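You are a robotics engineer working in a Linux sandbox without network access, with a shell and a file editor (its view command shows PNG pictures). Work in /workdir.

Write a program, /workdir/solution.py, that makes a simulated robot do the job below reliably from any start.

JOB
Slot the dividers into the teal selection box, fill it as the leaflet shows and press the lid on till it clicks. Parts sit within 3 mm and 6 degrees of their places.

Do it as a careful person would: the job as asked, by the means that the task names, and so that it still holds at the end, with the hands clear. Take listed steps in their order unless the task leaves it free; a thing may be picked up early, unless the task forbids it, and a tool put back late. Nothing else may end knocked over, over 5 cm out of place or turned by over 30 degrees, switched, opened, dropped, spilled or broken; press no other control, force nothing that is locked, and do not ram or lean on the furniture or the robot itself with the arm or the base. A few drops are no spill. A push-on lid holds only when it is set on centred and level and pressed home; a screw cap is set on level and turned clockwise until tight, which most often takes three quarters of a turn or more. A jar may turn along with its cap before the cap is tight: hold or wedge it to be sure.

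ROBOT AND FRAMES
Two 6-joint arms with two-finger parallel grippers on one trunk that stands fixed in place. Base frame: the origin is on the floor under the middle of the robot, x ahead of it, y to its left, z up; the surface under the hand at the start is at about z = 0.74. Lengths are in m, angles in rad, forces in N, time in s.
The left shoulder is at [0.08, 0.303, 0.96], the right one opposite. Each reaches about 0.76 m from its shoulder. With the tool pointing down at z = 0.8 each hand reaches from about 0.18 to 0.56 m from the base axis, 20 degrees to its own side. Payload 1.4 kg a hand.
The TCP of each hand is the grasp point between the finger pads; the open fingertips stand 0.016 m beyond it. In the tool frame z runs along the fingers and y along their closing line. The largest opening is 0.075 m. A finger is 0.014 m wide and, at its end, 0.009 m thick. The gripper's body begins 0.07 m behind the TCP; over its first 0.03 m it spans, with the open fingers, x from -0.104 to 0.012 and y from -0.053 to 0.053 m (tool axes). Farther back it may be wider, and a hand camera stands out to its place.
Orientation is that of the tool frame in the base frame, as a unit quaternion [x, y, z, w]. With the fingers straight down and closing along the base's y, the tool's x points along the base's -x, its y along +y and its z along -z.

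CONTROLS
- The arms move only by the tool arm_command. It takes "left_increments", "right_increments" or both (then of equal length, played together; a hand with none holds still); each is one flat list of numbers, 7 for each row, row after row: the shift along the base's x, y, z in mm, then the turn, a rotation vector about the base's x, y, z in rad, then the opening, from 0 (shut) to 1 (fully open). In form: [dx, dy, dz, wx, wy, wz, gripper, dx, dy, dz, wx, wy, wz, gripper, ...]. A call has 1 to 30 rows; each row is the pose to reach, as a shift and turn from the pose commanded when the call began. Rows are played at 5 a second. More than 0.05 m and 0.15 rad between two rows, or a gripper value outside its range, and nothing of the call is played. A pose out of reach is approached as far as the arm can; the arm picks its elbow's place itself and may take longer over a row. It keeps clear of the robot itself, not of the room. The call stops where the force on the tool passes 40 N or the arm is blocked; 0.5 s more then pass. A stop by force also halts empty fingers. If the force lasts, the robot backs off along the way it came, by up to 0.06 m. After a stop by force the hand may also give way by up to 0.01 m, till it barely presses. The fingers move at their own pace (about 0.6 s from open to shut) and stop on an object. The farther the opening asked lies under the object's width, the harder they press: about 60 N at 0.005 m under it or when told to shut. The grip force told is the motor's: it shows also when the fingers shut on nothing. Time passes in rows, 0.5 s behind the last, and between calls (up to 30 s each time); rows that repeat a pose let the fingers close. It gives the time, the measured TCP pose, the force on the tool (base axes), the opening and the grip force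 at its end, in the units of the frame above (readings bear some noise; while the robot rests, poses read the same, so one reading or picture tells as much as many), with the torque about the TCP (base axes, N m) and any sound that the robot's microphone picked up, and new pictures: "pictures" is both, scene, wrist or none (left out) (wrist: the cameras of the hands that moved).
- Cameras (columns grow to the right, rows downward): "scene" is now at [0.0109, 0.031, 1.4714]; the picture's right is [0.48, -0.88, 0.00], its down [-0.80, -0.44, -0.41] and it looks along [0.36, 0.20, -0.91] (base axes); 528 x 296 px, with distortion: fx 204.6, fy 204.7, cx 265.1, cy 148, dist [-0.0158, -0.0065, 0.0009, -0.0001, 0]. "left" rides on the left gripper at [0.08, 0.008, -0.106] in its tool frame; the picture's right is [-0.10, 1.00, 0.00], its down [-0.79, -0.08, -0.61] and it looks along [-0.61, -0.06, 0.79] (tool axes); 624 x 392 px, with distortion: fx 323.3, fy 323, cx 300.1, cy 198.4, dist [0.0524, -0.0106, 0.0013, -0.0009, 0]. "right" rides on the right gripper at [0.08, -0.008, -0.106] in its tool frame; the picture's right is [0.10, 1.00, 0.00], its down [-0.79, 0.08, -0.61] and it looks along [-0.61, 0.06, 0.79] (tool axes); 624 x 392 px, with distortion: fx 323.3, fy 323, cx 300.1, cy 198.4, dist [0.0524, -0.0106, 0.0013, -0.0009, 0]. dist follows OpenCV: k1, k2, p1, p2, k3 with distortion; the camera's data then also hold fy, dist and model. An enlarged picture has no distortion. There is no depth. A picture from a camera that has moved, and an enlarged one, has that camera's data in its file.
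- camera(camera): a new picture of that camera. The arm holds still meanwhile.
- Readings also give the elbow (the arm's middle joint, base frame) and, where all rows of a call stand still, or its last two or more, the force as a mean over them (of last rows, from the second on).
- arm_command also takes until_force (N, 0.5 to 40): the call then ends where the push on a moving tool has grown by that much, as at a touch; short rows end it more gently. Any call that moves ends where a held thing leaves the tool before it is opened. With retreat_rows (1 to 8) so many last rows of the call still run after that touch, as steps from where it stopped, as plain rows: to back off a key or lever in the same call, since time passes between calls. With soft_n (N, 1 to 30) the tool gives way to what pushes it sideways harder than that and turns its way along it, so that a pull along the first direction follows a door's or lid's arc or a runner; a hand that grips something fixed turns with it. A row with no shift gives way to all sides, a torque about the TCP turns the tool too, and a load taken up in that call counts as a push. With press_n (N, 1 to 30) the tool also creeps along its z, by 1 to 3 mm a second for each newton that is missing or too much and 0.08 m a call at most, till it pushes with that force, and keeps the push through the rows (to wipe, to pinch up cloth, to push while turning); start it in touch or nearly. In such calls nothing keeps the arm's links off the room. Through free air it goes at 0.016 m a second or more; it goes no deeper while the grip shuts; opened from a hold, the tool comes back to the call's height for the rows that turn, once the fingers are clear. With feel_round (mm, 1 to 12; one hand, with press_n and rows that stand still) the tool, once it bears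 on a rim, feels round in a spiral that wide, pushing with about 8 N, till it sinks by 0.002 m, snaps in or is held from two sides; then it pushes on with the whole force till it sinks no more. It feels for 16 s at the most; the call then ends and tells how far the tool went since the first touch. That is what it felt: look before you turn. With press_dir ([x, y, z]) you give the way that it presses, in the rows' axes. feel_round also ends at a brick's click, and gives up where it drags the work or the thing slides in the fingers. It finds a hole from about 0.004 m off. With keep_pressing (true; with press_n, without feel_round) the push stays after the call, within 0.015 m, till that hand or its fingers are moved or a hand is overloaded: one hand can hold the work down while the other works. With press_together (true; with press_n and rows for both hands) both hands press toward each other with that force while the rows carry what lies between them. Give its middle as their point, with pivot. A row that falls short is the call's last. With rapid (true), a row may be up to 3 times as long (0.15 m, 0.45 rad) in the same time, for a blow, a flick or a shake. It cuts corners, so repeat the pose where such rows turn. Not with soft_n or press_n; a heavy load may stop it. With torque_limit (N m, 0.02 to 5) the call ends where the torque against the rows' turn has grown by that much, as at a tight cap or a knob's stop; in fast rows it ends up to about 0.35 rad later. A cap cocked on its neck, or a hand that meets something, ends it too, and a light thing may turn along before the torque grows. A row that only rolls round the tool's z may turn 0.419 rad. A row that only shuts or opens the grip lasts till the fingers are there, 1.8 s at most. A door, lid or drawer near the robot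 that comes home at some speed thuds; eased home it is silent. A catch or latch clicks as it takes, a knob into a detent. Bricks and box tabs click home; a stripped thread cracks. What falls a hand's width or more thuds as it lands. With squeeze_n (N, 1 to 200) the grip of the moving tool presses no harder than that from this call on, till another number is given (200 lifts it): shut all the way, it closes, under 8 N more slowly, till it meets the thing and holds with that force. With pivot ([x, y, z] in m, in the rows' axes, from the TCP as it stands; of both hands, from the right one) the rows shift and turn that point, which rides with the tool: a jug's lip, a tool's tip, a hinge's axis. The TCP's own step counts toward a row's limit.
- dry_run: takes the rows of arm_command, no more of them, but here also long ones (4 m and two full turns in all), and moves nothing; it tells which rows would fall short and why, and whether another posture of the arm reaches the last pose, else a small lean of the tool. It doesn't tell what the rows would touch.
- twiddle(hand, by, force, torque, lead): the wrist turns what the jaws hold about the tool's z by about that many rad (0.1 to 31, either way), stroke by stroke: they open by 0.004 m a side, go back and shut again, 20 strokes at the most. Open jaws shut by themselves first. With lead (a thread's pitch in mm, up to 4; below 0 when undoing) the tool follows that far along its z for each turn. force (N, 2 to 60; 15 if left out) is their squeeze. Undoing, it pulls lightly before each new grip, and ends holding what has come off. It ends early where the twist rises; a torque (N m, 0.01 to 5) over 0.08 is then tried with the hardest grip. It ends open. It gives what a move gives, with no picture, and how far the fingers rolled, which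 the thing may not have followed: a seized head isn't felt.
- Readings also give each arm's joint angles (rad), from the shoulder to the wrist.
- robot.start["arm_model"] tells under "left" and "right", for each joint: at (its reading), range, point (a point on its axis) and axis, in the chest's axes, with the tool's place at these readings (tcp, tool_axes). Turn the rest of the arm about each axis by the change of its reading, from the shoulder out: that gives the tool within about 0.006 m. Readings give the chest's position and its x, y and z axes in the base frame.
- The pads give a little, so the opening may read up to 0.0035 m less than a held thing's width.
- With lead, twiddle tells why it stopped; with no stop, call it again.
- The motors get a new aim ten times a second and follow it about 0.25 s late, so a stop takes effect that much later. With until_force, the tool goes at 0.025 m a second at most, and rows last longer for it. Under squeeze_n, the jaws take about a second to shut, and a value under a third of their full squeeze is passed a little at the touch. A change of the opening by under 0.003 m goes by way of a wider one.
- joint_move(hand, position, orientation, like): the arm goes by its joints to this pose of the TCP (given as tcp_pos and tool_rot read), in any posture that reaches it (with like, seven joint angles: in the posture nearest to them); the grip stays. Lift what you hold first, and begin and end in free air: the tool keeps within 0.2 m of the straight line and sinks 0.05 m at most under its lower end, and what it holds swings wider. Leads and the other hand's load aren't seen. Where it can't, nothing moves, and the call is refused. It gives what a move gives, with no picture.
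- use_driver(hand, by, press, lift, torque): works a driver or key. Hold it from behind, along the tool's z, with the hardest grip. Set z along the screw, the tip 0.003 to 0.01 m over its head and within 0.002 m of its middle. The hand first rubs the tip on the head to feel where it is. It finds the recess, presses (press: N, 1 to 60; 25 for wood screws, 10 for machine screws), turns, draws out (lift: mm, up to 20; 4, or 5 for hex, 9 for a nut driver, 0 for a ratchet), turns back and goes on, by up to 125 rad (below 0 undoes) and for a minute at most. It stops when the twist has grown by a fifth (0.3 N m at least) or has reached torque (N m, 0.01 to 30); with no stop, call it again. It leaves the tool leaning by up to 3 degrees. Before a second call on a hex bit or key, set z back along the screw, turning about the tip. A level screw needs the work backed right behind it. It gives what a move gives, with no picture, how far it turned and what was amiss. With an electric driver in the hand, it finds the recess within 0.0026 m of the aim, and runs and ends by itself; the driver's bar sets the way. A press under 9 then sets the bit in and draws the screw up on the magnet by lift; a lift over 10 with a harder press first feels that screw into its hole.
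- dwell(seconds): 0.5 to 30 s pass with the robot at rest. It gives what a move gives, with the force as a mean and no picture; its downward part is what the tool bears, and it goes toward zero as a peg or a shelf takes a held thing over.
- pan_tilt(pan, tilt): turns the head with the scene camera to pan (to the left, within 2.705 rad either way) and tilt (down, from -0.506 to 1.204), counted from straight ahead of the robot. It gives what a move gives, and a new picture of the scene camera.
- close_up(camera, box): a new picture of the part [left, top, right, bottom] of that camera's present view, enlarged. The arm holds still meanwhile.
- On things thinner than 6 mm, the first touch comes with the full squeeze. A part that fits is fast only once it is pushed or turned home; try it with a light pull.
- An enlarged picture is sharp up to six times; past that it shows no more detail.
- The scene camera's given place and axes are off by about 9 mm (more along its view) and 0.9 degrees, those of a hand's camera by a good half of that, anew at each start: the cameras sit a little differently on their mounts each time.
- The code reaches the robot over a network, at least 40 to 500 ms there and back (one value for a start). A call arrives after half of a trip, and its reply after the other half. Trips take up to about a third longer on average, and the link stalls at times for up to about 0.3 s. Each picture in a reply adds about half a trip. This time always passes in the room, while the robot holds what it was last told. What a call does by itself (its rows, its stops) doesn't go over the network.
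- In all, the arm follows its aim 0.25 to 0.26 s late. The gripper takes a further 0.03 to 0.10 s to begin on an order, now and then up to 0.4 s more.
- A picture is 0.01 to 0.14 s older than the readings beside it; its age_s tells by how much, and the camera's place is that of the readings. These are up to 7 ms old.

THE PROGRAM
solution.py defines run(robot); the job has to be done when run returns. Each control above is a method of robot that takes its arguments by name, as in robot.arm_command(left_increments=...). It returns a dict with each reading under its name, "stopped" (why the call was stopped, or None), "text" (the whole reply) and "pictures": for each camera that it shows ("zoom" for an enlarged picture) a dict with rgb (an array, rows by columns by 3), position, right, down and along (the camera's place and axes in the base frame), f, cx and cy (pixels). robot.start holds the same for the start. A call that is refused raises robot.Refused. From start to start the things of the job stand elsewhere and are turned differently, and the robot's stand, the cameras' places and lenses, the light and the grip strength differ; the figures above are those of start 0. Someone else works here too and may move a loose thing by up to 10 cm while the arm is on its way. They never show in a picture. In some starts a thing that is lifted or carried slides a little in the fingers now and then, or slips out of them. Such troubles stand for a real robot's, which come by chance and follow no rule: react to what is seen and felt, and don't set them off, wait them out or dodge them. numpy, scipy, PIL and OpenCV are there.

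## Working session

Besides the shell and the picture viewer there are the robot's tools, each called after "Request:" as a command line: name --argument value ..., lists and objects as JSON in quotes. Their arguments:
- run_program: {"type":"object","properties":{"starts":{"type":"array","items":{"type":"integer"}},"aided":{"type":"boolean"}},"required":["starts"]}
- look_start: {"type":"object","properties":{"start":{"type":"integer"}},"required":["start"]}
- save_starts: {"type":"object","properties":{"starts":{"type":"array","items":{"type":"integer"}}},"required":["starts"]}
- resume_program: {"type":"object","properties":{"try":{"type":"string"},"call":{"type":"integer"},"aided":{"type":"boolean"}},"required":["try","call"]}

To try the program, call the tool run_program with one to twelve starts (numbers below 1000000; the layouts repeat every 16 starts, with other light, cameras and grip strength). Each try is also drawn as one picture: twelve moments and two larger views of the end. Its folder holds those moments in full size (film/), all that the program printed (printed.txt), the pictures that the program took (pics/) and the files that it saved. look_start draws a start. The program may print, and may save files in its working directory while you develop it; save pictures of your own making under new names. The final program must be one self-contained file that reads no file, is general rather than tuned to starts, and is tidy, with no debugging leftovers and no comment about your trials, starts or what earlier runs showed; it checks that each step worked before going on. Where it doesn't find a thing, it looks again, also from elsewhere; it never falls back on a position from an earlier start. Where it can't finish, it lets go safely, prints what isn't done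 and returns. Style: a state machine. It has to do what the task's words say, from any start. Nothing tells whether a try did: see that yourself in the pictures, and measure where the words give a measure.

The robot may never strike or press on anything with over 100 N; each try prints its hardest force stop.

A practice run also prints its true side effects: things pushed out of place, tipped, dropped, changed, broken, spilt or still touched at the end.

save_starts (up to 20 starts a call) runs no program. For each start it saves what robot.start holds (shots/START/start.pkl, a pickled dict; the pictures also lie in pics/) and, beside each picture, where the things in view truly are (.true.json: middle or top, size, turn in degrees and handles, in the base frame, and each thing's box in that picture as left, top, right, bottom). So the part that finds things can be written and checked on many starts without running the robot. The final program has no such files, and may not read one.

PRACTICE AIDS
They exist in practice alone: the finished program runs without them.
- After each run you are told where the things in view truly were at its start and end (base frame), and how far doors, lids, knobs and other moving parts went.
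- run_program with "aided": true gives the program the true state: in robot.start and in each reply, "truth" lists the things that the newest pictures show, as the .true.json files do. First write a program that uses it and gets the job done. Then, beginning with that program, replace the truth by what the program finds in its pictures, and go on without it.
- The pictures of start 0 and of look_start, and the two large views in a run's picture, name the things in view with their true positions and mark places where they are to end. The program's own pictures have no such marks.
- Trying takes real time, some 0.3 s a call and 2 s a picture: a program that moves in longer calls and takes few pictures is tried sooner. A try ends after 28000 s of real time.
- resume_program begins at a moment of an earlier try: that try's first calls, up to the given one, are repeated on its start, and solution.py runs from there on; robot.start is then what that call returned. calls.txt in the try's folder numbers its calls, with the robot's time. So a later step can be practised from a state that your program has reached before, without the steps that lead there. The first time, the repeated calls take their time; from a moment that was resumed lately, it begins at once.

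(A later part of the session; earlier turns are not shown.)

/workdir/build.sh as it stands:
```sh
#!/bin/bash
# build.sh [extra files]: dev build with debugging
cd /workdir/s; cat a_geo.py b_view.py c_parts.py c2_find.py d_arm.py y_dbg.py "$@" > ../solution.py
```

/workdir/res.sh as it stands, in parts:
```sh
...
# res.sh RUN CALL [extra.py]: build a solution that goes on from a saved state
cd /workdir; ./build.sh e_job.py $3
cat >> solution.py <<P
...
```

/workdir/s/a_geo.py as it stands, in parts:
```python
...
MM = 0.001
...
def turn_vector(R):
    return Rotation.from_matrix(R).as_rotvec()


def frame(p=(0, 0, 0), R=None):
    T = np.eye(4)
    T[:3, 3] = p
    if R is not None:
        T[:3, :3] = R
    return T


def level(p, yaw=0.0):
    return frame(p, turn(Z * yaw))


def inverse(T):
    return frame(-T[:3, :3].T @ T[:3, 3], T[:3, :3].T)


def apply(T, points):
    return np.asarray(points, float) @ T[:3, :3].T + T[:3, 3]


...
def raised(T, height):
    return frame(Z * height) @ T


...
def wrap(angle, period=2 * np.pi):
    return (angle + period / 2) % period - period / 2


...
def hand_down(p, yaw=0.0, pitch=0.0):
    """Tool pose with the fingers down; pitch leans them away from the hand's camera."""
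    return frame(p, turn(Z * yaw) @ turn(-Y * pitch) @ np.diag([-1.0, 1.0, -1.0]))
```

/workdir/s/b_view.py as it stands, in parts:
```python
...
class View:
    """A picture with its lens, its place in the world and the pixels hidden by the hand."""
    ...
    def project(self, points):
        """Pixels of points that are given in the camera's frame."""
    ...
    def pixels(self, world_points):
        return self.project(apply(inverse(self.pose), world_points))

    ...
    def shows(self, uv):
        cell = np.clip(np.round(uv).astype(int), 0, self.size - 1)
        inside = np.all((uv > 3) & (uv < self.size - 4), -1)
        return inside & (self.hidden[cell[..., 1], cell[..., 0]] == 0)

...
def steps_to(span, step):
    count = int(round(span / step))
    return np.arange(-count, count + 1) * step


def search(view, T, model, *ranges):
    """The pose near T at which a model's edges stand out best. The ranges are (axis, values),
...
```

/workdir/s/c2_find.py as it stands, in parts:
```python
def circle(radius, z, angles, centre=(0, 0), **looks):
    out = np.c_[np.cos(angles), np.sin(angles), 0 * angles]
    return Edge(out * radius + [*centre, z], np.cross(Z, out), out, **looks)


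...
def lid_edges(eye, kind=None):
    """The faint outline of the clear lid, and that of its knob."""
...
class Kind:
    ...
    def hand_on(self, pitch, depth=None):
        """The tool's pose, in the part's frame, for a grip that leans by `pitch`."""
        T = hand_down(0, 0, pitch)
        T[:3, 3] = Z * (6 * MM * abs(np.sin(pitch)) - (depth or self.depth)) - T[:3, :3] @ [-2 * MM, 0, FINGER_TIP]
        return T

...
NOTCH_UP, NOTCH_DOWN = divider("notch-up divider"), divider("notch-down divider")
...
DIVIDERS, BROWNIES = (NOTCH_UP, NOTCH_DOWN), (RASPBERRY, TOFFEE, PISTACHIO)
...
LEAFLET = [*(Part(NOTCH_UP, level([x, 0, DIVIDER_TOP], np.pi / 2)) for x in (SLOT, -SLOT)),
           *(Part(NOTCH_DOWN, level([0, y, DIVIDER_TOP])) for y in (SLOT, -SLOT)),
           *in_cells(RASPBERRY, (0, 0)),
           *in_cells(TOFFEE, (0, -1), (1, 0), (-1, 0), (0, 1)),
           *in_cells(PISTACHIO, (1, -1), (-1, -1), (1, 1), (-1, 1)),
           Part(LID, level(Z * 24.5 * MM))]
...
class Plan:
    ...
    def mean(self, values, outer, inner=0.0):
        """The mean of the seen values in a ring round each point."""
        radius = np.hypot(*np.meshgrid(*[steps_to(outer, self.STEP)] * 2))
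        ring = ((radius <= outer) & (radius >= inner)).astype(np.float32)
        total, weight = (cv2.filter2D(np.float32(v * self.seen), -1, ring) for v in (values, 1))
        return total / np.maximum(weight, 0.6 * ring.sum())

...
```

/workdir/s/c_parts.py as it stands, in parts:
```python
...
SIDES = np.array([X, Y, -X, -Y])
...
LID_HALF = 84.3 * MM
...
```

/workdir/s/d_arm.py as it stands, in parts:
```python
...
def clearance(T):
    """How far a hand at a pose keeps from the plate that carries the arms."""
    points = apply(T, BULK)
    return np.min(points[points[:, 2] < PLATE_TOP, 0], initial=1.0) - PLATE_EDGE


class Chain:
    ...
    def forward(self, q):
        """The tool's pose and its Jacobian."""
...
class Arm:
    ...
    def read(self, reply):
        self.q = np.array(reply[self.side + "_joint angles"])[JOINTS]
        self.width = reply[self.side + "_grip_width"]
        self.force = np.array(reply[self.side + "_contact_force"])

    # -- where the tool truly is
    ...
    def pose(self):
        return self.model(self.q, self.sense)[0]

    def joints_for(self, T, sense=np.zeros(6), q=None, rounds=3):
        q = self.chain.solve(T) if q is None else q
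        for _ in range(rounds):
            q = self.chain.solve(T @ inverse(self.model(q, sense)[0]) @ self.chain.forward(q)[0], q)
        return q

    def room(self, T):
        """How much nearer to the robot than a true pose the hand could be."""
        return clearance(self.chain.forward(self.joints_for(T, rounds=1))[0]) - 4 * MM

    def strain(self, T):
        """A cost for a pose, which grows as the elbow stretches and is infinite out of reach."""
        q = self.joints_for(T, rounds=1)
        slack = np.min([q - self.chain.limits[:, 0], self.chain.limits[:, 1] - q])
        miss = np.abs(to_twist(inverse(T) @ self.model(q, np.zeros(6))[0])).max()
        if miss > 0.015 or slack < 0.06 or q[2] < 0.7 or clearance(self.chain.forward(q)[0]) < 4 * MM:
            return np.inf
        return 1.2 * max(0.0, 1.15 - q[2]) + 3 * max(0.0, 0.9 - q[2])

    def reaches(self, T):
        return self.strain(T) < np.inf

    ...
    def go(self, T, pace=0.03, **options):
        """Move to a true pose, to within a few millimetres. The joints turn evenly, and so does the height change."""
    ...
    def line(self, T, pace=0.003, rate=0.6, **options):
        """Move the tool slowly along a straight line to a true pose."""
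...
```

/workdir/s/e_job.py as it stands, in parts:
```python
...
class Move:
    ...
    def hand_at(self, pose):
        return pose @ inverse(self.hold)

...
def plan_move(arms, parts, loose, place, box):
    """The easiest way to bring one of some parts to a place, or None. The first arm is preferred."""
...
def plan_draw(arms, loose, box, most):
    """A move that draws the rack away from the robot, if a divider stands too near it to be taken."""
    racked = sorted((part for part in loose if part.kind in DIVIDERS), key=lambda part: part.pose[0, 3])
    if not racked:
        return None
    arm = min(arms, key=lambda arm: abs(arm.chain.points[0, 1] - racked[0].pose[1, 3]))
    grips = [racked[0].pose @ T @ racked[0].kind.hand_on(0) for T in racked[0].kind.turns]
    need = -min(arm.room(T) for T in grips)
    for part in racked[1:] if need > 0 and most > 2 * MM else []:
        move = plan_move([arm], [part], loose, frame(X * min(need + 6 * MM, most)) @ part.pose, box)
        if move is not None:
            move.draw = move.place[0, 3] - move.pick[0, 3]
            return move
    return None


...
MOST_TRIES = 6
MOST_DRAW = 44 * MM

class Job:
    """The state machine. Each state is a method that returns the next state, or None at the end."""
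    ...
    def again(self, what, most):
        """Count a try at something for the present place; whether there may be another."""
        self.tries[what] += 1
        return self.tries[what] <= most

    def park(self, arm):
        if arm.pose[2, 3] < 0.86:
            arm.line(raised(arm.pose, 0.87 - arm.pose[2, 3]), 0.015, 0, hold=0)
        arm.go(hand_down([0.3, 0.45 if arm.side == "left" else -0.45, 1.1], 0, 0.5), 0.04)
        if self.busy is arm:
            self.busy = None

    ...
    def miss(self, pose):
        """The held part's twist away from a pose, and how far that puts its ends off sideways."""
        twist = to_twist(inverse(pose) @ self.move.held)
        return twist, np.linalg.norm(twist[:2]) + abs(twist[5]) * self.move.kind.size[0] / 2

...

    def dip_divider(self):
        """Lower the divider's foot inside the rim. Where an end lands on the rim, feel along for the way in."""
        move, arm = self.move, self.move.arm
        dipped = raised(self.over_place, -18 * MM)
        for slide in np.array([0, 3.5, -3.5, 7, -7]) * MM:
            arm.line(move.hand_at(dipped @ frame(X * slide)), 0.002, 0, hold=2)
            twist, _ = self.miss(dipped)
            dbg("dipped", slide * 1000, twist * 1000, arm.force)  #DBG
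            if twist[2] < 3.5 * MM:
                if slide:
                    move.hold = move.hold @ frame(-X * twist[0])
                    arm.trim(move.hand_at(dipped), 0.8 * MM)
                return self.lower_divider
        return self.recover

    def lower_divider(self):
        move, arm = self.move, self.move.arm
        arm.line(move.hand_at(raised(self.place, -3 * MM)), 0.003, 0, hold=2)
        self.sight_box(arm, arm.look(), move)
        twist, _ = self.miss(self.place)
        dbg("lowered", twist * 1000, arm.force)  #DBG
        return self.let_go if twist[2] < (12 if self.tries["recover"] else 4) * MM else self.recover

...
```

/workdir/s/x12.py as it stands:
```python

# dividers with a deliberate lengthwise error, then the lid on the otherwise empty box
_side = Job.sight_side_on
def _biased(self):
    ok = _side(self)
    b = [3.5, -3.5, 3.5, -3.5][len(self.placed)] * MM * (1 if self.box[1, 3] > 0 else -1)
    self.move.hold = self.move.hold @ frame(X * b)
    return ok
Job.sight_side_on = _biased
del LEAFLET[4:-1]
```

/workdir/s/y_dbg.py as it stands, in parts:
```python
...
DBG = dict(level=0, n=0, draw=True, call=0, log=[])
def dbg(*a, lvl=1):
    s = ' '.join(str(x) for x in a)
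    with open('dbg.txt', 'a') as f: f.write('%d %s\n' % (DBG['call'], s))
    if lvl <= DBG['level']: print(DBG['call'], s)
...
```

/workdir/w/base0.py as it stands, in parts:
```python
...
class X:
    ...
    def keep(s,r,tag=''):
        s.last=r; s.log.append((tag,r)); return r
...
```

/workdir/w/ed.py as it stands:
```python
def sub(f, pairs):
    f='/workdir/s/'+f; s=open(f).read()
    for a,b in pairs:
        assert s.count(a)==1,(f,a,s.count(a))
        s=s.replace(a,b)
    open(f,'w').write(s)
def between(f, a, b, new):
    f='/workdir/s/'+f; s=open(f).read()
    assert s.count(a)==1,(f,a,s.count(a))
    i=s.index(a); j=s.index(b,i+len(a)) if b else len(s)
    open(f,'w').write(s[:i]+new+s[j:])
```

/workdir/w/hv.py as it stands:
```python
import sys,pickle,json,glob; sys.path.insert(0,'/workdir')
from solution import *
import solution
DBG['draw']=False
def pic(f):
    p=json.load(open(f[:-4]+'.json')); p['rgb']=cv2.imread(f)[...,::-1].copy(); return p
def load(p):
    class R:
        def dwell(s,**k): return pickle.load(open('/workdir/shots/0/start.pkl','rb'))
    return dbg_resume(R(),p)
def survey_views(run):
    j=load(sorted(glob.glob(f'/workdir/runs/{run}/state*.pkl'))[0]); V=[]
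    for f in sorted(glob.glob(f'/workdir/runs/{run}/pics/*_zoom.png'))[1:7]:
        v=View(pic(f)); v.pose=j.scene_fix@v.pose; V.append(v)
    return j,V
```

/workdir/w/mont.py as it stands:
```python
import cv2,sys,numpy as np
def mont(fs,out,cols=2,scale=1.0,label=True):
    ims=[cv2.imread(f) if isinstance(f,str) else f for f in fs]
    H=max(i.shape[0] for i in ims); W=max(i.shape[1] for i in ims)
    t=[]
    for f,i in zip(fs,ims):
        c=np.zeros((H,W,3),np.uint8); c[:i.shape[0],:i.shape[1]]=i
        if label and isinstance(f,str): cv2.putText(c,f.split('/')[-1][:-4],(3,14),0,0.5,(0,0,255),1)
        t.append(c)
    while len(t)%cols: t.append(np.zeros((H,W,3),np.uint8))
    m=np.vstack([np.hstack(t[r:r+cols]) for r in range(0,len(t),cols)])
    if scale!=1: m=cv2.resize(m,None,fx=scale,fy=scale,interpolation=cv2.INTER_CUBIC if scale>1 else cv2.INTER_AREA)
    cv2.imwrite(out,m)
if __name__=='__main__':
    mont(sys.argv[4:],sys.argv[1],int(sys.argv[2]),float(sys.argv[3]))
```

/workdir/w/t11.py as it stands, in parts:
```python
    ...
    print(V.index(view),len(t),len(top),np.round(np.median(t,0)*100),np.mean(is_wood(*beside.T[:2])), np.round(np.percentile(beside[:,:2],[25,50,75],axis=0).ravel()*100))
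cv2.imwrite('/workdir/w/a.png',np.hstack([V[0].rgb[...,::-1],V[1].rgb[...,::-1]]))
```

```bash
cd /workdir; for s in 48 40; do grep "found \[('notch\|== [0-3]" runs/033_start$s/dbg.txt | tr -s ' ' | cut -c1-170 | head -7; done; cat > w/t12.py <<'E'
from hv import *
j=load('/workdir/runs/033_start48/state087.pkl'); R=j.arms[1]
print(j.box[:3,3]*1000,j.drawn)
for p in j.loose:
    if p.kind in DIVIDERS:
        H=[p.pose@T@p.kind.hand_on(0) for T in p.kind.turns]
        print(p.pose[:3,3]*1000,[round(R.room(T)*1000,1) for T in H],[R.chain.forward(R.joints_for(T))[0][0,3].round(4) for T in H],[R.strain(T) for T in H])
for T in NOTCH_UP.turns:
    H=j.box@LEAFLET[1].pose@T@NOTCH_UP.hand_on(0); print(R.room(H)*1000,R.strain(H),R.chain.forward(R.joints_for(H))[0][:3,3]*1000)
E
cd w; python3 t12.py
```

```text
40 found [('notch-d', [284, -154, 770]), ('notch-d', [251, -151, 771]), ('notch-u', [218, -149, 771]), ('notch-u', [185, -146, 771])]
40 == 0 notch-up divider right [ 250.6 -150.7 771. ] yaw 86>86 pitch 0.0
42 found [('notch-d', [280, -158, 770]), ('notch-d', [248, -153, 771]), ('notch-u', [183, -148, 771]), ('notch-u', [215, -151, 770])]
53 == 0 notch-up divider right [ 259.2 -150.8 769.9] yaw 86>89 pitch 0.1
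56 found [('notch-d', [324, -157, 770]), ('notch-d', [292, -155, 771]), ('notch-u', [226, -148, 771]), ('notch-u', [259, -152, 770])]
97 found [('notch-d', [326, -155, 770]), ('notch-d', [294, -149, 770]), ('notch-u', [227, -149, 770])]
105 found [('notch-d', [325, -156, 771]), ('notch-d', [293, -153, 771]), ('notch-u', [227, -149, 771])]
40 found [('notch-d', [324, -255, 770]), ('notch-d', [290, -256, 770]), ('notch-u', [257, -255, 770]), ('notch-u', [224, -257, 770])]
40 == 0 notch-up divider right [ 257.2 -255. 770.5] yaw 91>91 pitch 0.0
42 found [('notch-d', [318, -258, 770]), ('notch-d', [285, -264, 771]), ('notch-u', [252, -255, 771])]
52 == 0 notch-up divider right [ 283.6 -255.4 770.6] yaw 91>90 pitch 0.0
55 found [('notch-d', [349, -260, 770]), ('notch-d', [316, -264, 771]), ('notch-u', [284, -254, 771]), ('notch-u', [250, -256, 770])]
[283.2  82.2 785. ] 0.044104899611000725
[ 323.8 -157.   769.9] [np.float64(97.2), np.float64(95.7)] [np.float64(0.3314), np.float64(0.3354)] [0.0, inf]
[ 292.1 -154.9  770.7] [np.float64(65.1), np.float64(63.9)] [np.float64(0.2992), np.float64(0.3035)] [0.0, inf]
[ 226.  -147.8  770.6] [np.float64(-2.5), np.float64(-3.4)] [np.float64(0.2311), np.float64(0.2361)] [inf, inf]
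22.143940019934806 0.0 [254.7  96.9 780.3]
24.830232969572737 inf [258.2  98.2 783.9]
```

```bash
cd /workdir; python3 - <<'E'
import sys,re; sys.path.insert(0,'/workdir/w')
from ed import *
between('e_job.py','    def dip_divider(','    def lower_divider(','''    def dip_divider(self):
        """Lower the divider's foot inside the rim. Where an end lands on the rim, rise and shift away from it."""
        move, arm = self.move, self.move.arm
        dipped, before = raised(self.over_place, -18 * MM), arm.torque
        arm.line(move.hand_at(dipped), 0.002, 0, hold=2)
        twist, _ = self.miss(dipped)
        dbg("dipped", twist * 1000, arm.force, "torque %.2f > %.2f" % (before @ dipped[:3, 1], arm.torque @ dipped[:3, 1]))  #DBG
        if twist[2] < 4 * MM:
            return self.lower_divider
        if not self.again("dip", 5):
            return self.recover
        move.hold = move.hold @ frame(-X * 2.5 * MM * np.sign(arm.torque @ dipped[:3, 1]))
        arm.line(move.hand_at(raised(self.over_place, 6 * MM)))
        return self.align

''')
between('e_job.py','''    grips = [racked[0].pose''','''        if move is not None:
            move.draw''','''    grips = [racked[0].pose @ T @ racked[0].kind.hand_on(0) for T in racked[0].kind.turns]
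    need = next((s for s in np.arange(0, 60, 2) * MM if any(arm.reaches(frame(X * s) @ T) for T in grips)), 0.0)
    for part in racked[1:] if need > 0 and most > MM else []:
        move = plan_move([arm], [part], loose, frame(X * min(need + 6 * MM, most)) @ part.pose, box)
''')
sub('e_job.py',[('MOST_DRAW = 44','MOST_DRAW = 48')])
between('d_arm.py','    def room(','    def strain(','')
sub('d_arm.py',[('''        self.force = np.array(reply[self.side + "_contact_force"])
''','''        self.torque = np.array(reply[self.side + "_ft_torque"])
        self.force = np.array(reply[self.side + "_contact_force"])  #DBG
'''),('clearance(self.chain.forward(q)[0]) < 4 * MM','clearance(self.chain.forward(q)[0]) < MM')])
E
cat >> s/x12.py <<'E'
import re
_fin = Job.finish
def _finish(self):
    arm = self.arms[1]; self.park(arm)
    arm.go(hand_down([0.33, -0.2, 0.95], 1.57, 0))
    for yaw in (84, 90, 96):
        for z in (0.777, 0.8):
            xs = np.arange(0.24, 0.211, -0.001)[:29]; rows = []
            for x in xs:
                T = hand_down([x, -0.15, z], np.radians(yaw), 0)
                rows += list(np.r_[(T[:3, 3] - arm.aim[:3, 3]) / MM, turn_vector(T[:3, :3] @ arm.aim[:3, :3].T), 0.3])
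            m = re.search(r'row (\d+): ([^;)]*)', self.robot.dry_run(right_increments=rows)['text'])
            x = xs[int(m.group(1)) - 1] if m else 0
            dbg('limit', yaw, z, round(x * 1000), round(1000 * clearance(hand_down([x, -0.15, z], np.radians(yaw), 0)), 1))
    return _fin(self)
Job.finish = _finish
E
./build.sh e_job.py x12.py; python3 w/lint.py | head -1
```

```text
undefined set()
```

Request:
run_program --starts '[41,47,48,46]'

```text
start 41: the program ran to its end; ended at 418 s after 228 calls; force stops 0; side effects: none; picture: runs/034_start41/film.png
truly, at the start (base frame, m): 
truly, at the end (base frame, m): cream divider middle [0.364, -0.016, 0.761], turned -90.0 degrees; cream divider middle [0.417, -0.016, 0.761], turned -90.0 degrees; cream divider middle [0.391, 0.011, 0.761], turned -180.0 degrees; cream divider middle [0.39, -0.042, 0.761], turned -180.0 degrees; raspberry brownie middle [0.339, 0.259, 0.759], turned -114.0 degrees; toffee brownie middle [0.404, 0.386, 0.759], turned -121.0 degrees; toffee brownie middle [0.472, 0.351, 0.759], turned -116.0 degrees; toffee brownie middle [0.525, 0.319, 0.759], turned -133.0 degrees; toffee brownie middle [0.507, 0.253, 0.759], turned -114.0 degrees; pistachio blondie middle [0.372, 0.322, 0.759], turned -121.0 degrees; pistachio blondie middle [0.439, 0.288, 0.759], turned -116.0 degrees; pistachio blondie middle [0.415, 0.215, 0.759], turned 149.0 degrees; pistachio blondie middle [0.475, 0.19, 0.759], turned -114.0 degrees; clear lid middle [0.391, -0.016, 0.793], turned -90.0 degrees; divider rack middle [0.339, -0.291, 0.748], turned -113.0 degrees; teal selection box middle [0.391, -0.016, 0.765], turned -90.0 degrees
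CRASH AttributeError("'NoneType' object has no attribute 'pose'") (1171, 'park')

start 47: the program ran to its end; ended at 617 s after 268 calls; force stops 0; side effects: none; picture: runs/034_start47/film.png
truly, at the start (base frame, m): 
truly, at the end (base frame, m): cream divider middle [0.417, 0.086, 0.761], turned -90.0 degrees; cream divider middle [0.364, 0.086, 0.761], turned -89.0 degrees; cream divider middle [0.391, 0.059, 0.761], turned -180.0 degrees; cream divider middle [0.39, 0.112, 0.761], turned -180.0 degrees; raspberry brownie middle [0.43, 0.294, 0.759], turned -67.0 degrees; toffee brownie middle [0.381, 0.427, 0.759], turned -74.0 degrees; toffee brownie middle [0.452, 0.454, 0.759], turned -69.0 degrees; toffee brownie middle [0.542, 0.489, 0.759], turned 37.0 degrees; toffee brownie middle [0.548, 0.414, 0.759], turned -67.0 degrees; pistachio blondie middle [0.406, 0.361, 0.759], turned -74.0 degrees; pistachio blondie middle [0.477, 0.387, 0.759], turned -69.0 degrees; pistachio blondie middle [0.502, 0.321, 0.759], turned -72.0 degrees; pistachio blondie middle [0.573, 0.347, 0.759], turned -67.0 degrees; clear lid middle [0.526, -0.116, 0.756], turned 166.0 degrees; divider rack middle [0.319, -0.135, 0.748], turned -92.0 degrees; teal selection box middle [0.39, 0.085, 0.765], turned -90.0 degrees
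Not done: lid

start 48: the program ran to its end; ended at 591 s after 335 calls; force stops 0; side effects: none; picture: runs/034_start48/film.png
truly, at the start (base frame, m): 
truly, at the end (base frame, m): cream divider middle [0.263, 0.086, 0.761], turned -90.0 degrees; cream divider middle [0.316, 0.086, 0.761], turned -90.0 degrees; cream divider middle [0.289, 0.113, 0.761], turned 0.0 degrees; cream divider middle [0.29, 0.06, 0.761], turned -180.0 degrees; raspberry brownie middle [0.295, 0.283, 0.759], turned -38.0 degrees; toffee brownie middle [0.324, 0.431, 0.759], turned -112.0 degrees; toffee brownie middle [0.397, 0.408, 0.759], turned -107.0 degrees; toffee brownie middle [0.469, 0.385, 0.759], turned -110.0 degrees; toffee brownie middle [0.448, 0.317, 0.759], turned -105.0 degrees; pistachio blondie middle [0.297, 0.353, 0.759], turned -85.0 degrees; pistachio blondie middle [0.375, 0.34, 0.759], turned -107.0 degrees; pistachio blondie middle [0.354, 0.273, 0.759], turned -110.0 degrees; pistachio blondie middle [0.426, 0.25, 0.759], turned -105.0 degrees; clear lid middle [0.29, 0.086, 0.793], turned -90.0 degrees; divider rack middle [0.292, -0.149, 0.748], turned -95.0 degrees; teal selection box middle [0.29, 0.086, 0.765], turned -90.0 degrees
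CRASH AttributeError("'NoneType' object has no attribute 'pose'") (1171, 'park')

start 46: the program ran to its end; ended at 455 s after 233 calls; force stops 0; side effects: none; picture: runs/034_start46/film.png
truly, at the start (base frame, m): 
truly, at the end (base frame, m): 
CRASH AttributeError("'NoneType' object has no attribute 'pose'") (1171, 'park')
```

```bash
cd /workdir; for s in 41 47 48 46; do echo; echo $s; grep "== [0-3]\|dipped\|lowered\|drawn\|HALT\|NO REACH\|no plan\|limit\|RECOV" runs/034_start$s/dbg.txt | tr -s ' ' | tr -d '[]' | awk '/==/{printf "#%s ", $3; next} /dipped/{printf "(z%s t%s>%s) ", $5,$13,$15; next} /lowered/{printf "L%s,%s | ", $3,$5; next} /limit/{printf "%s/%s:%s,%s ", $3,$4,$5,$6; next} {printf "%s %s %s;", $2,$3,$4}'; done; echo; grep -v "confirm\| follow \| trim \|^[0-9]* -- " runs/034_start47/dbg.txt | tr -s ' ' | cut -c1-110 | sed -n '/== 4/,$p' | head -24
```

```text
41
#0 (z7.8 t-0.04>-0.04) (z2.1 t-0.02>0.14) L1.,0.1 | #1 (z8.4 t-0.04>0.23) (z3. t0.04>0.04) L0.8,-0.3 | #2 (z9. t0.11>-0.12) (z6.4 t0.08>0.20) (z-1. t0.14>0.02) L-3.4,3.7 | #3 (z7.7 t-0.10>0.31) (z0.6 t0.14>0.13) L-0.4,-0.4 | 84/0.777:225,-3.4 84/0.8:225,-2.7 90/0.777:224,-4.0 90/0.8:224,-3.3 96/0.777:234,-2.0 96/0.8:234,0.1 
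47
#0 (z6.2 t-0.06>0.28) (z5.9 t-0.03>0.35) (z9.4 t0.19>-0.26) (z1.7 t0.07>0.02) L1.8,0.8 | #1 (z9.3 t0.05>-0.08) (z8.5 t0.01>-0.02) (z2.4 t-0.16>0.18) L2.3,-0.3 | #2 (z8.5 t0.01>0.26) (z0.2 t0.16>-0.02) L0.6,-0.6 | #3 (z7.5 t0.12>-0.15) (z0.9 t0.13>0.12) L0.2,-1. | no plan for;
48
#0 drawn 47.999999999999986 44.4;drawn 47.999999999999986 48.9;#0 (z7. t0.17>0.64) (z4.1 t0.14>0.15) (z6.8 t-0.03>-0.12) (z7.4 t0.11>0.30) (z1.7 t-0.03>0.15) L-0.4,-0.6 | #1 (z7.1 t0.14>-0.12) (z7.4 t-0.08>0.44) (z7.1 t0.09>-0.22) (z0.4 t0.07>0.09) L-1.3,-0.4 | #2 (z7.2 t-0.05>-0.01) (z8.4 t-0.03>0.04) (z7.5 t0.06>0.12) (z8.2 t0.02>0.08) (z0.5 t-0.05>-0.06) L-0.,-0.2 | #3 (z5.1 t-0.09>-0.33) (z4.7 t0.14>-0.28) (z0.7 t0.01>0.01) L1.2,1.7 | 84/0.777:225,-3.4 84/0.8:225,-2.7 90/0.777:224,-4.0 90/0.8:224,-3.3 96/0.777:234,-2.0 96/0.8:234,0.1 
46
#0 (z8.4 t0.07>-0.39) (z8.1 t-0.01>-0.30) (z-0.2 t-0.14>0.02) L0.,-0.2 | #1 (z7.9 t0.05>0.32) (z8.7 t0.13>0.36) (z-0.6 t0.13>0.15) L-1.7,-0.2 | #2 (z8.4 t0.03>-0.33) (z0.3 t0.15>0.06) L-0.6,0.2 | #3 (z9.2 t-0.10>0.38) (z0.1 t-0.02>0.03) L-0.1,0.3 | 84/0.777:225,-3.4 84/0.8:225,-2.7 90/0.777:224,-4.0 90/0.8:224,-3.3 96/0.777:234,-2.0 96/0.8:234,0.1 
219 == 4 lid right [ 538.1 -116.9 772.1] yaw 76>90 pitch 0.4
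221 found [('lid', [535, -117, 772])]
223 aim [-2.3 1.2 -0.2 -8.4 4.6 -8.9] share 0.44 s 1.1
223 BACK OFF
225 no plan for lid 0
236 found [('lid', [538, -117, 772])]
236 survey ['lid']
236 == 4 lid right [ 538.1 -116.8 772.2] yaw 76>90 pitch 0.4
238 found [('lid', [534, -118, 770])]
238 scout: gone
238 == 4 lid right [ 534. -117.8 769.9] yaw 26>90 pitch 0.4
240 found [('lid', [535, -117, 769])]
240 scout: gone
240 == 4 lid right [ 534.5 -116.8 769.3] yaw 75>90 pitch 0.4
242 found [('lid', [534, -118, 770])]
242 scout: gone
242 == 4 lid right [ 534.1 -117.5 770.1] yaw 21>90 pitch 0.4
244 found [('lid', [535, -117, 770])]
244 scout: gone
244 == 4 lid right [ 535. -116.6 770.1] yaw 75>90 pitch 0.4
246 found [('lid', [534, -118, 770])]
246 scout: gone
246 == 4 lid right [ 534. -118.3 769.9] yaw 22>90 pitch 0.4
248 found [('lid', [535, -117, 769])]
```

```bash
cd /workdir; cat > w/t13.py <<'E'
from hv import *
from mont import mont
TR={8:94,9:73,10:91,11:91,14:86,15:76,0:83}
def data():
    for f in sorted(glob.glob('/workdir/runs/03[2-9]_*/keep.pkl')):
        s=int(f.split('start')[1].split('/')[0]); n=0
        for call,tag,k in pickle.load(open(f,'rb')):
            if tag!='lid' or s%16 not in TR: continue
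            v=View(k['picture']); v.pose=k['pose']; v.hidden=k['hidden']
            yield f.split('/')[-2],call,v,k['knob'],np.radians(TR[s%16])
if __name__=='__main__':
    ims=[]
    for run,call,v,knob,yaw in data():
        if run[:3]=='034' and v.size[0]==624 and (run[-2:]!='47' or call in(221,240)):
            T=inverse(v.pose)@level(knob[:3,3],yaw)
            g=v.rgb.mean(2); im=np.clip(128+6*(g-cv2.GaussianBlur(g,(0,0),12)),0,255).astype(np.uint8); im=cv2.cvtColor(im,8)
            for e in lid_edges(inverse(T)[:3,3]):
                for p in v.project(apply(T,e.points))[::2]: cv2.circle(im,tuple(np.round(p).astype(int).tolist()),1,(0,0,255),-1)
            ims.append(im[:300]); print(run,call)
    mont(ims[:6],'/workdir/w/a.png',3,0.85)
E
cd w; python3 t13.py | tr '\n' ' '
```

```text
034_start41 187 034_start46 194 034_start46 197 034_start46 200 034_start47 221 034_start47 240 034_start48 299 
```

View /workdir/w/a.png

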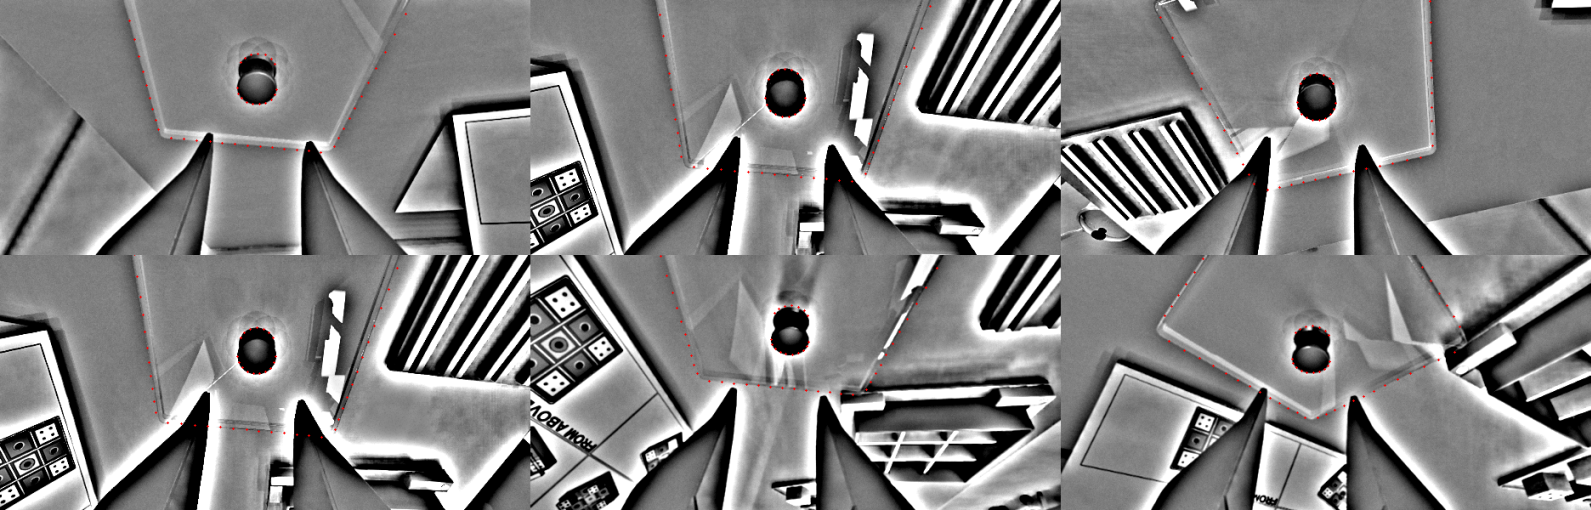

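```bash
cd /workdir; cat > w/t14.py <<'E'
from t13 import *
def scores(view,pose,yaws,soft,mode):
    along, across = steps_to(72*MM,1.5*MM)[:,None,None], LID_HALF+np.arange(-7,5.1,0.5)[:,None]*MM
    band=np.array([n*across+np.cross(Z,n)*along-Z*25*MM for n in SIDES])
    light=cv2.GaussianBlur(view.rgb.mean(2),(0,0),0.7); out=[]
    for yaw in yaws:
        uv=view.pixels(apply(pose@level(0,yaw),band))
        L=map_coordinates(light,[uv[...,1],uv[...,0]],order=1)
        sl=(L[...,2:]-L[...,:-2])*view.shows(uv).all(2,keepdims=True)
        v=np.mean(sl/(np.abs(sl)+soft),1)
        v=v-v.mean(1,keepdims=True)
        out.append([np.sum(v**2), np.sum(np.sqrt(np.mean(v**2,1))), np.sum(np.abs(v).max(1)), np.sum(np.sqrt(np.abs(v).max(1)))][mode])
    return np.array(out)
D=list(data()); print(len(D), sum(v.size[0]==624 for _,_,v,_,_ in D))
yaws=np.arange(0,np.pi/2,0.008)
for soft in (0.5,1.5):
  for mode in (0,1,2):
    res={528:[],624:[]}
    for run,call,v,knob,yaw in D:
        s=scores(v,level(knob[:3,3]),yaws,soft,mode); b=yaws[s.argmax()]
        far=np.abs(wrap(yaws-yaw,np.pi/2))>0.08
        res[v.size[0]].append((np.degrees(wrap(b-yaw,np.pi/2)), s[~far].max()/s[far].max()))
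    print(soft,mode,*['%d: err %s ratio min %.2f med %.2f |'%(k,np.percentile(np.array(r)[:,0],[0,25,75,100]),np.array(r)[:,1].min(),np.median(np.array(r)[:,1])) for k,r in res.items()])
E
cd w; time python3 t14.py
```

```text
62 40
0.5 0 528: err [-1.4 -1.2  0.1  1.1] ratio min 4.18 med 13.03 | 624: err [-1.3 -0.3  0.5  1.5] ratio min 1.35 med 4.45 |
0.5 1 528: err [-1.4 -1.2  0.1  1.1] ratio min 1.99 med 3.74 | 624: err [-1.3 -0.   0.1  1.5] ratio min 1.20 med 2.18 |
0.5 2 528: err [-1.6 -1.1  0.1  1.1] ratio min 2.06 med 3.43 | 624: err [-1.3 -0.3  0.1  1.5] ratio min 1.20 med 2.36 |
1.5 0 528: err [-1.4 -1.2  0.1  1.1] ratio min 4.40 med 14.04 | 624: err [-0.4  0.1  0.5  1.5] ratio min 1.74 med 4.13 |
1.5 1 528: err [-1.4 -1.2  0.1  1.1] ratio min 2.02 med 3.79 | 624: err [-0.4  0.1  0.5  1.5] ratio min 1.40 med 2.13 |
1.5 2 528: err [-1.6 -1.3 -0.1  1.1] ratio min 2.21 med 3.43 | 624: err [-1.3  0.1  0.1  1.5] ratio min 1.48 med 2.48 |
real	7m53.357s
user	6m54.721s
sys	0m1.393s
```

```bash
cd /workdir; grep -l "left the tool" runs/0[23]*/dbg.txt; grep -h "pressed\|lid near" runs/03[04]_*/dbg.txt | tr -s ' ' | cut -c1-70; awk '$1>=358 && $1<=396' runs/030_start44/dbg.txt | grep -v "confirm\|found\|^[0-9]* -- \| trim \| box " | tr -s ' ' | sed 's/leads.*//' | cut -c1-100 | head -30; echo; grep -h "placed notch" runs/034_*/dbg.txt | awk '{printf "%s ",$NF}'; echo; grep -h "head box" runs/030_start4[2-57]/dbg.txt | awk '{printf "%s ",$NF}'
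```

```text
runs/023_start1/dbg.txt
429 lid near [-0.7 0.2 12.1 14.9 15.2 -8.4]
435 pressed [ 1.5 -0.4 6. 12. -10.5 -2.6] False
520 lid near [ -0.7 1.7 9.4 -15.9 22.2 -8.9]
524 pressed [ 0.6 -1.7 4.8 -25.1 11.7 -0.1] False
468 lid near [-1.1 -0.3 5.7 3.4 1.2 0.4]
473 pressed [ 1.2 -0.5 -5.8 -1.6 -4.9 1.6] True
469 lid near [-0.4 0.1 9.5 -1.8 -1.8 -2.1]
471 pressed [ 1.3 -0.6 -6.3 -1.9 -10.4 -2. ] True
497 lid near [ -3.5 4.4 7.1 14.9 -21. 12.7]
504 pressed [ 0.2 -0.4 -3.8 -3.6 -12.6 2.5] True
209 lid near [ 0.4 0.5 9.7 -3. 0.6 -1.6]
213 pressed [ 1.9 1.2 -3. 4.2 -12.8 3.7] True
215 lid near [-0.1 0.8 7.4 3.4 -8.6 2.3]
218 pressed [ 0.9 -1.4 -4.6 -6. -5.3 -0.7] True
317 lid near [ 1.2 0.7 7.4 2.4 -6.9 -2.2]
320 pressed [-1.5 1.6 -5. 1.6 18.5 -6.3] True
358 follow left [ 0. 2. -2. 5.3 -5.8 -2. ] 
359 follow left [ 0. 0. 0. 4.1 -5.1 -2. ] 
360 follow left [ 0. 0. 0. 4.1 -1.2 5. ] 
361 follow left [ 0. -2. 0. 1.1 -2. -8.9] 
362 held still share 0.97 of 0.93 w 39.2 f 1.8
362 lowered [ -0.6 0.9 0.5 8.8 -12.8 -9.3] [-0.6 1. 1.1]
363 follow left [ 0. 0. -2. 2.6 0. -4.5] 
364 held still share 0.97 of 0.93 w 39.2 f 1.5
364 lowered [ -0.3 0.7 0.4 9.4 -14.5 -6.3] [-1.8 2.1 0.8]
366 follow left [-3.4 6. -0.4 -3. -0. -1.4] 
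369 placed pistach [-52.3 -52.3] world [0.7 2.2] -0.2 deg share 1.00
370 follow left [ 1.1 2.9 -6.8 -27.6 -1.8 2.5] 
371 follow left [ 2. -11.2 -18.8 -10.5 1.2 0.3] 
371 nudge [ 5.2 -9.8 8.5 -34.4 -20.8 -1. ] [ 0.2 -0.6 8.5]
372 follow left [ 0. -3. -2. 3.8 5.6 -1.8] 
373 follow left [2. 0. 0. 1. 5.7 0.9] 
373 nudged [-0.1 0.3 -1.8 6.1 0.7 1.1] [0.3 0.9 0.3]
374 follow left [-2.3 4.9 2.4 -3.4 3. -1.3] 
376 placed pistach [-52.3 -52.3] world [0.6 2.3] -0.2 deg share 1.00
377 follow left [ -0.5 3.9 -6.9 -16.7 24.2 3.5] 
378 follow left [ 2.4 -13.2 -15.9 -14.6 -4.3 3.3] 
378 nudge [ 5.2 -10.4 8.6 -37.4 -21.9 0.6] [ 2.8 -2.2 6.9]
379 follow left [-1. -2. -4. 5.3 6.5 -2.3] 
380 follow left [ 0. 0. 0. 2. -9.7 7. ] 
381 follow left [0. 0. 0. 2. 8.3 0.6] 
382 follow left [ 0. 0. 0. -6.2 -0.8 1. ] 
383 follow left [0. 0. 0. 9.3 2. 1. ] 
384 follow left [ 0. 0. -1. 2.7 0.3 1. ] 
384 nudged [ 0.2 0.5 -2.4 8.7 9.3 -1.3] [-1. 1.5 -0.5]
385 follow left [ -1.3 3.7 1.8 -10.6 2. 0.7] 

0.67 0.59 0.46 0.51 0.80 0.95 0.92 0.91 1.00 0.98 0.59 0.55 0.83 0.94 0.94 0.75 
0.83 0.88 0.80 0.88 0.99 0.97 0.89 0.92 0.95 0.94 0.91 0.96 0.94 1.00 0.99 0.86 0.84 0.84 0.86 0.86 0.83 0.90 0.85 0.86 0.85 0.90 0.90 1.00 1.00 0.90 0.76 0.78 0.87 1.00 1.00 
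```

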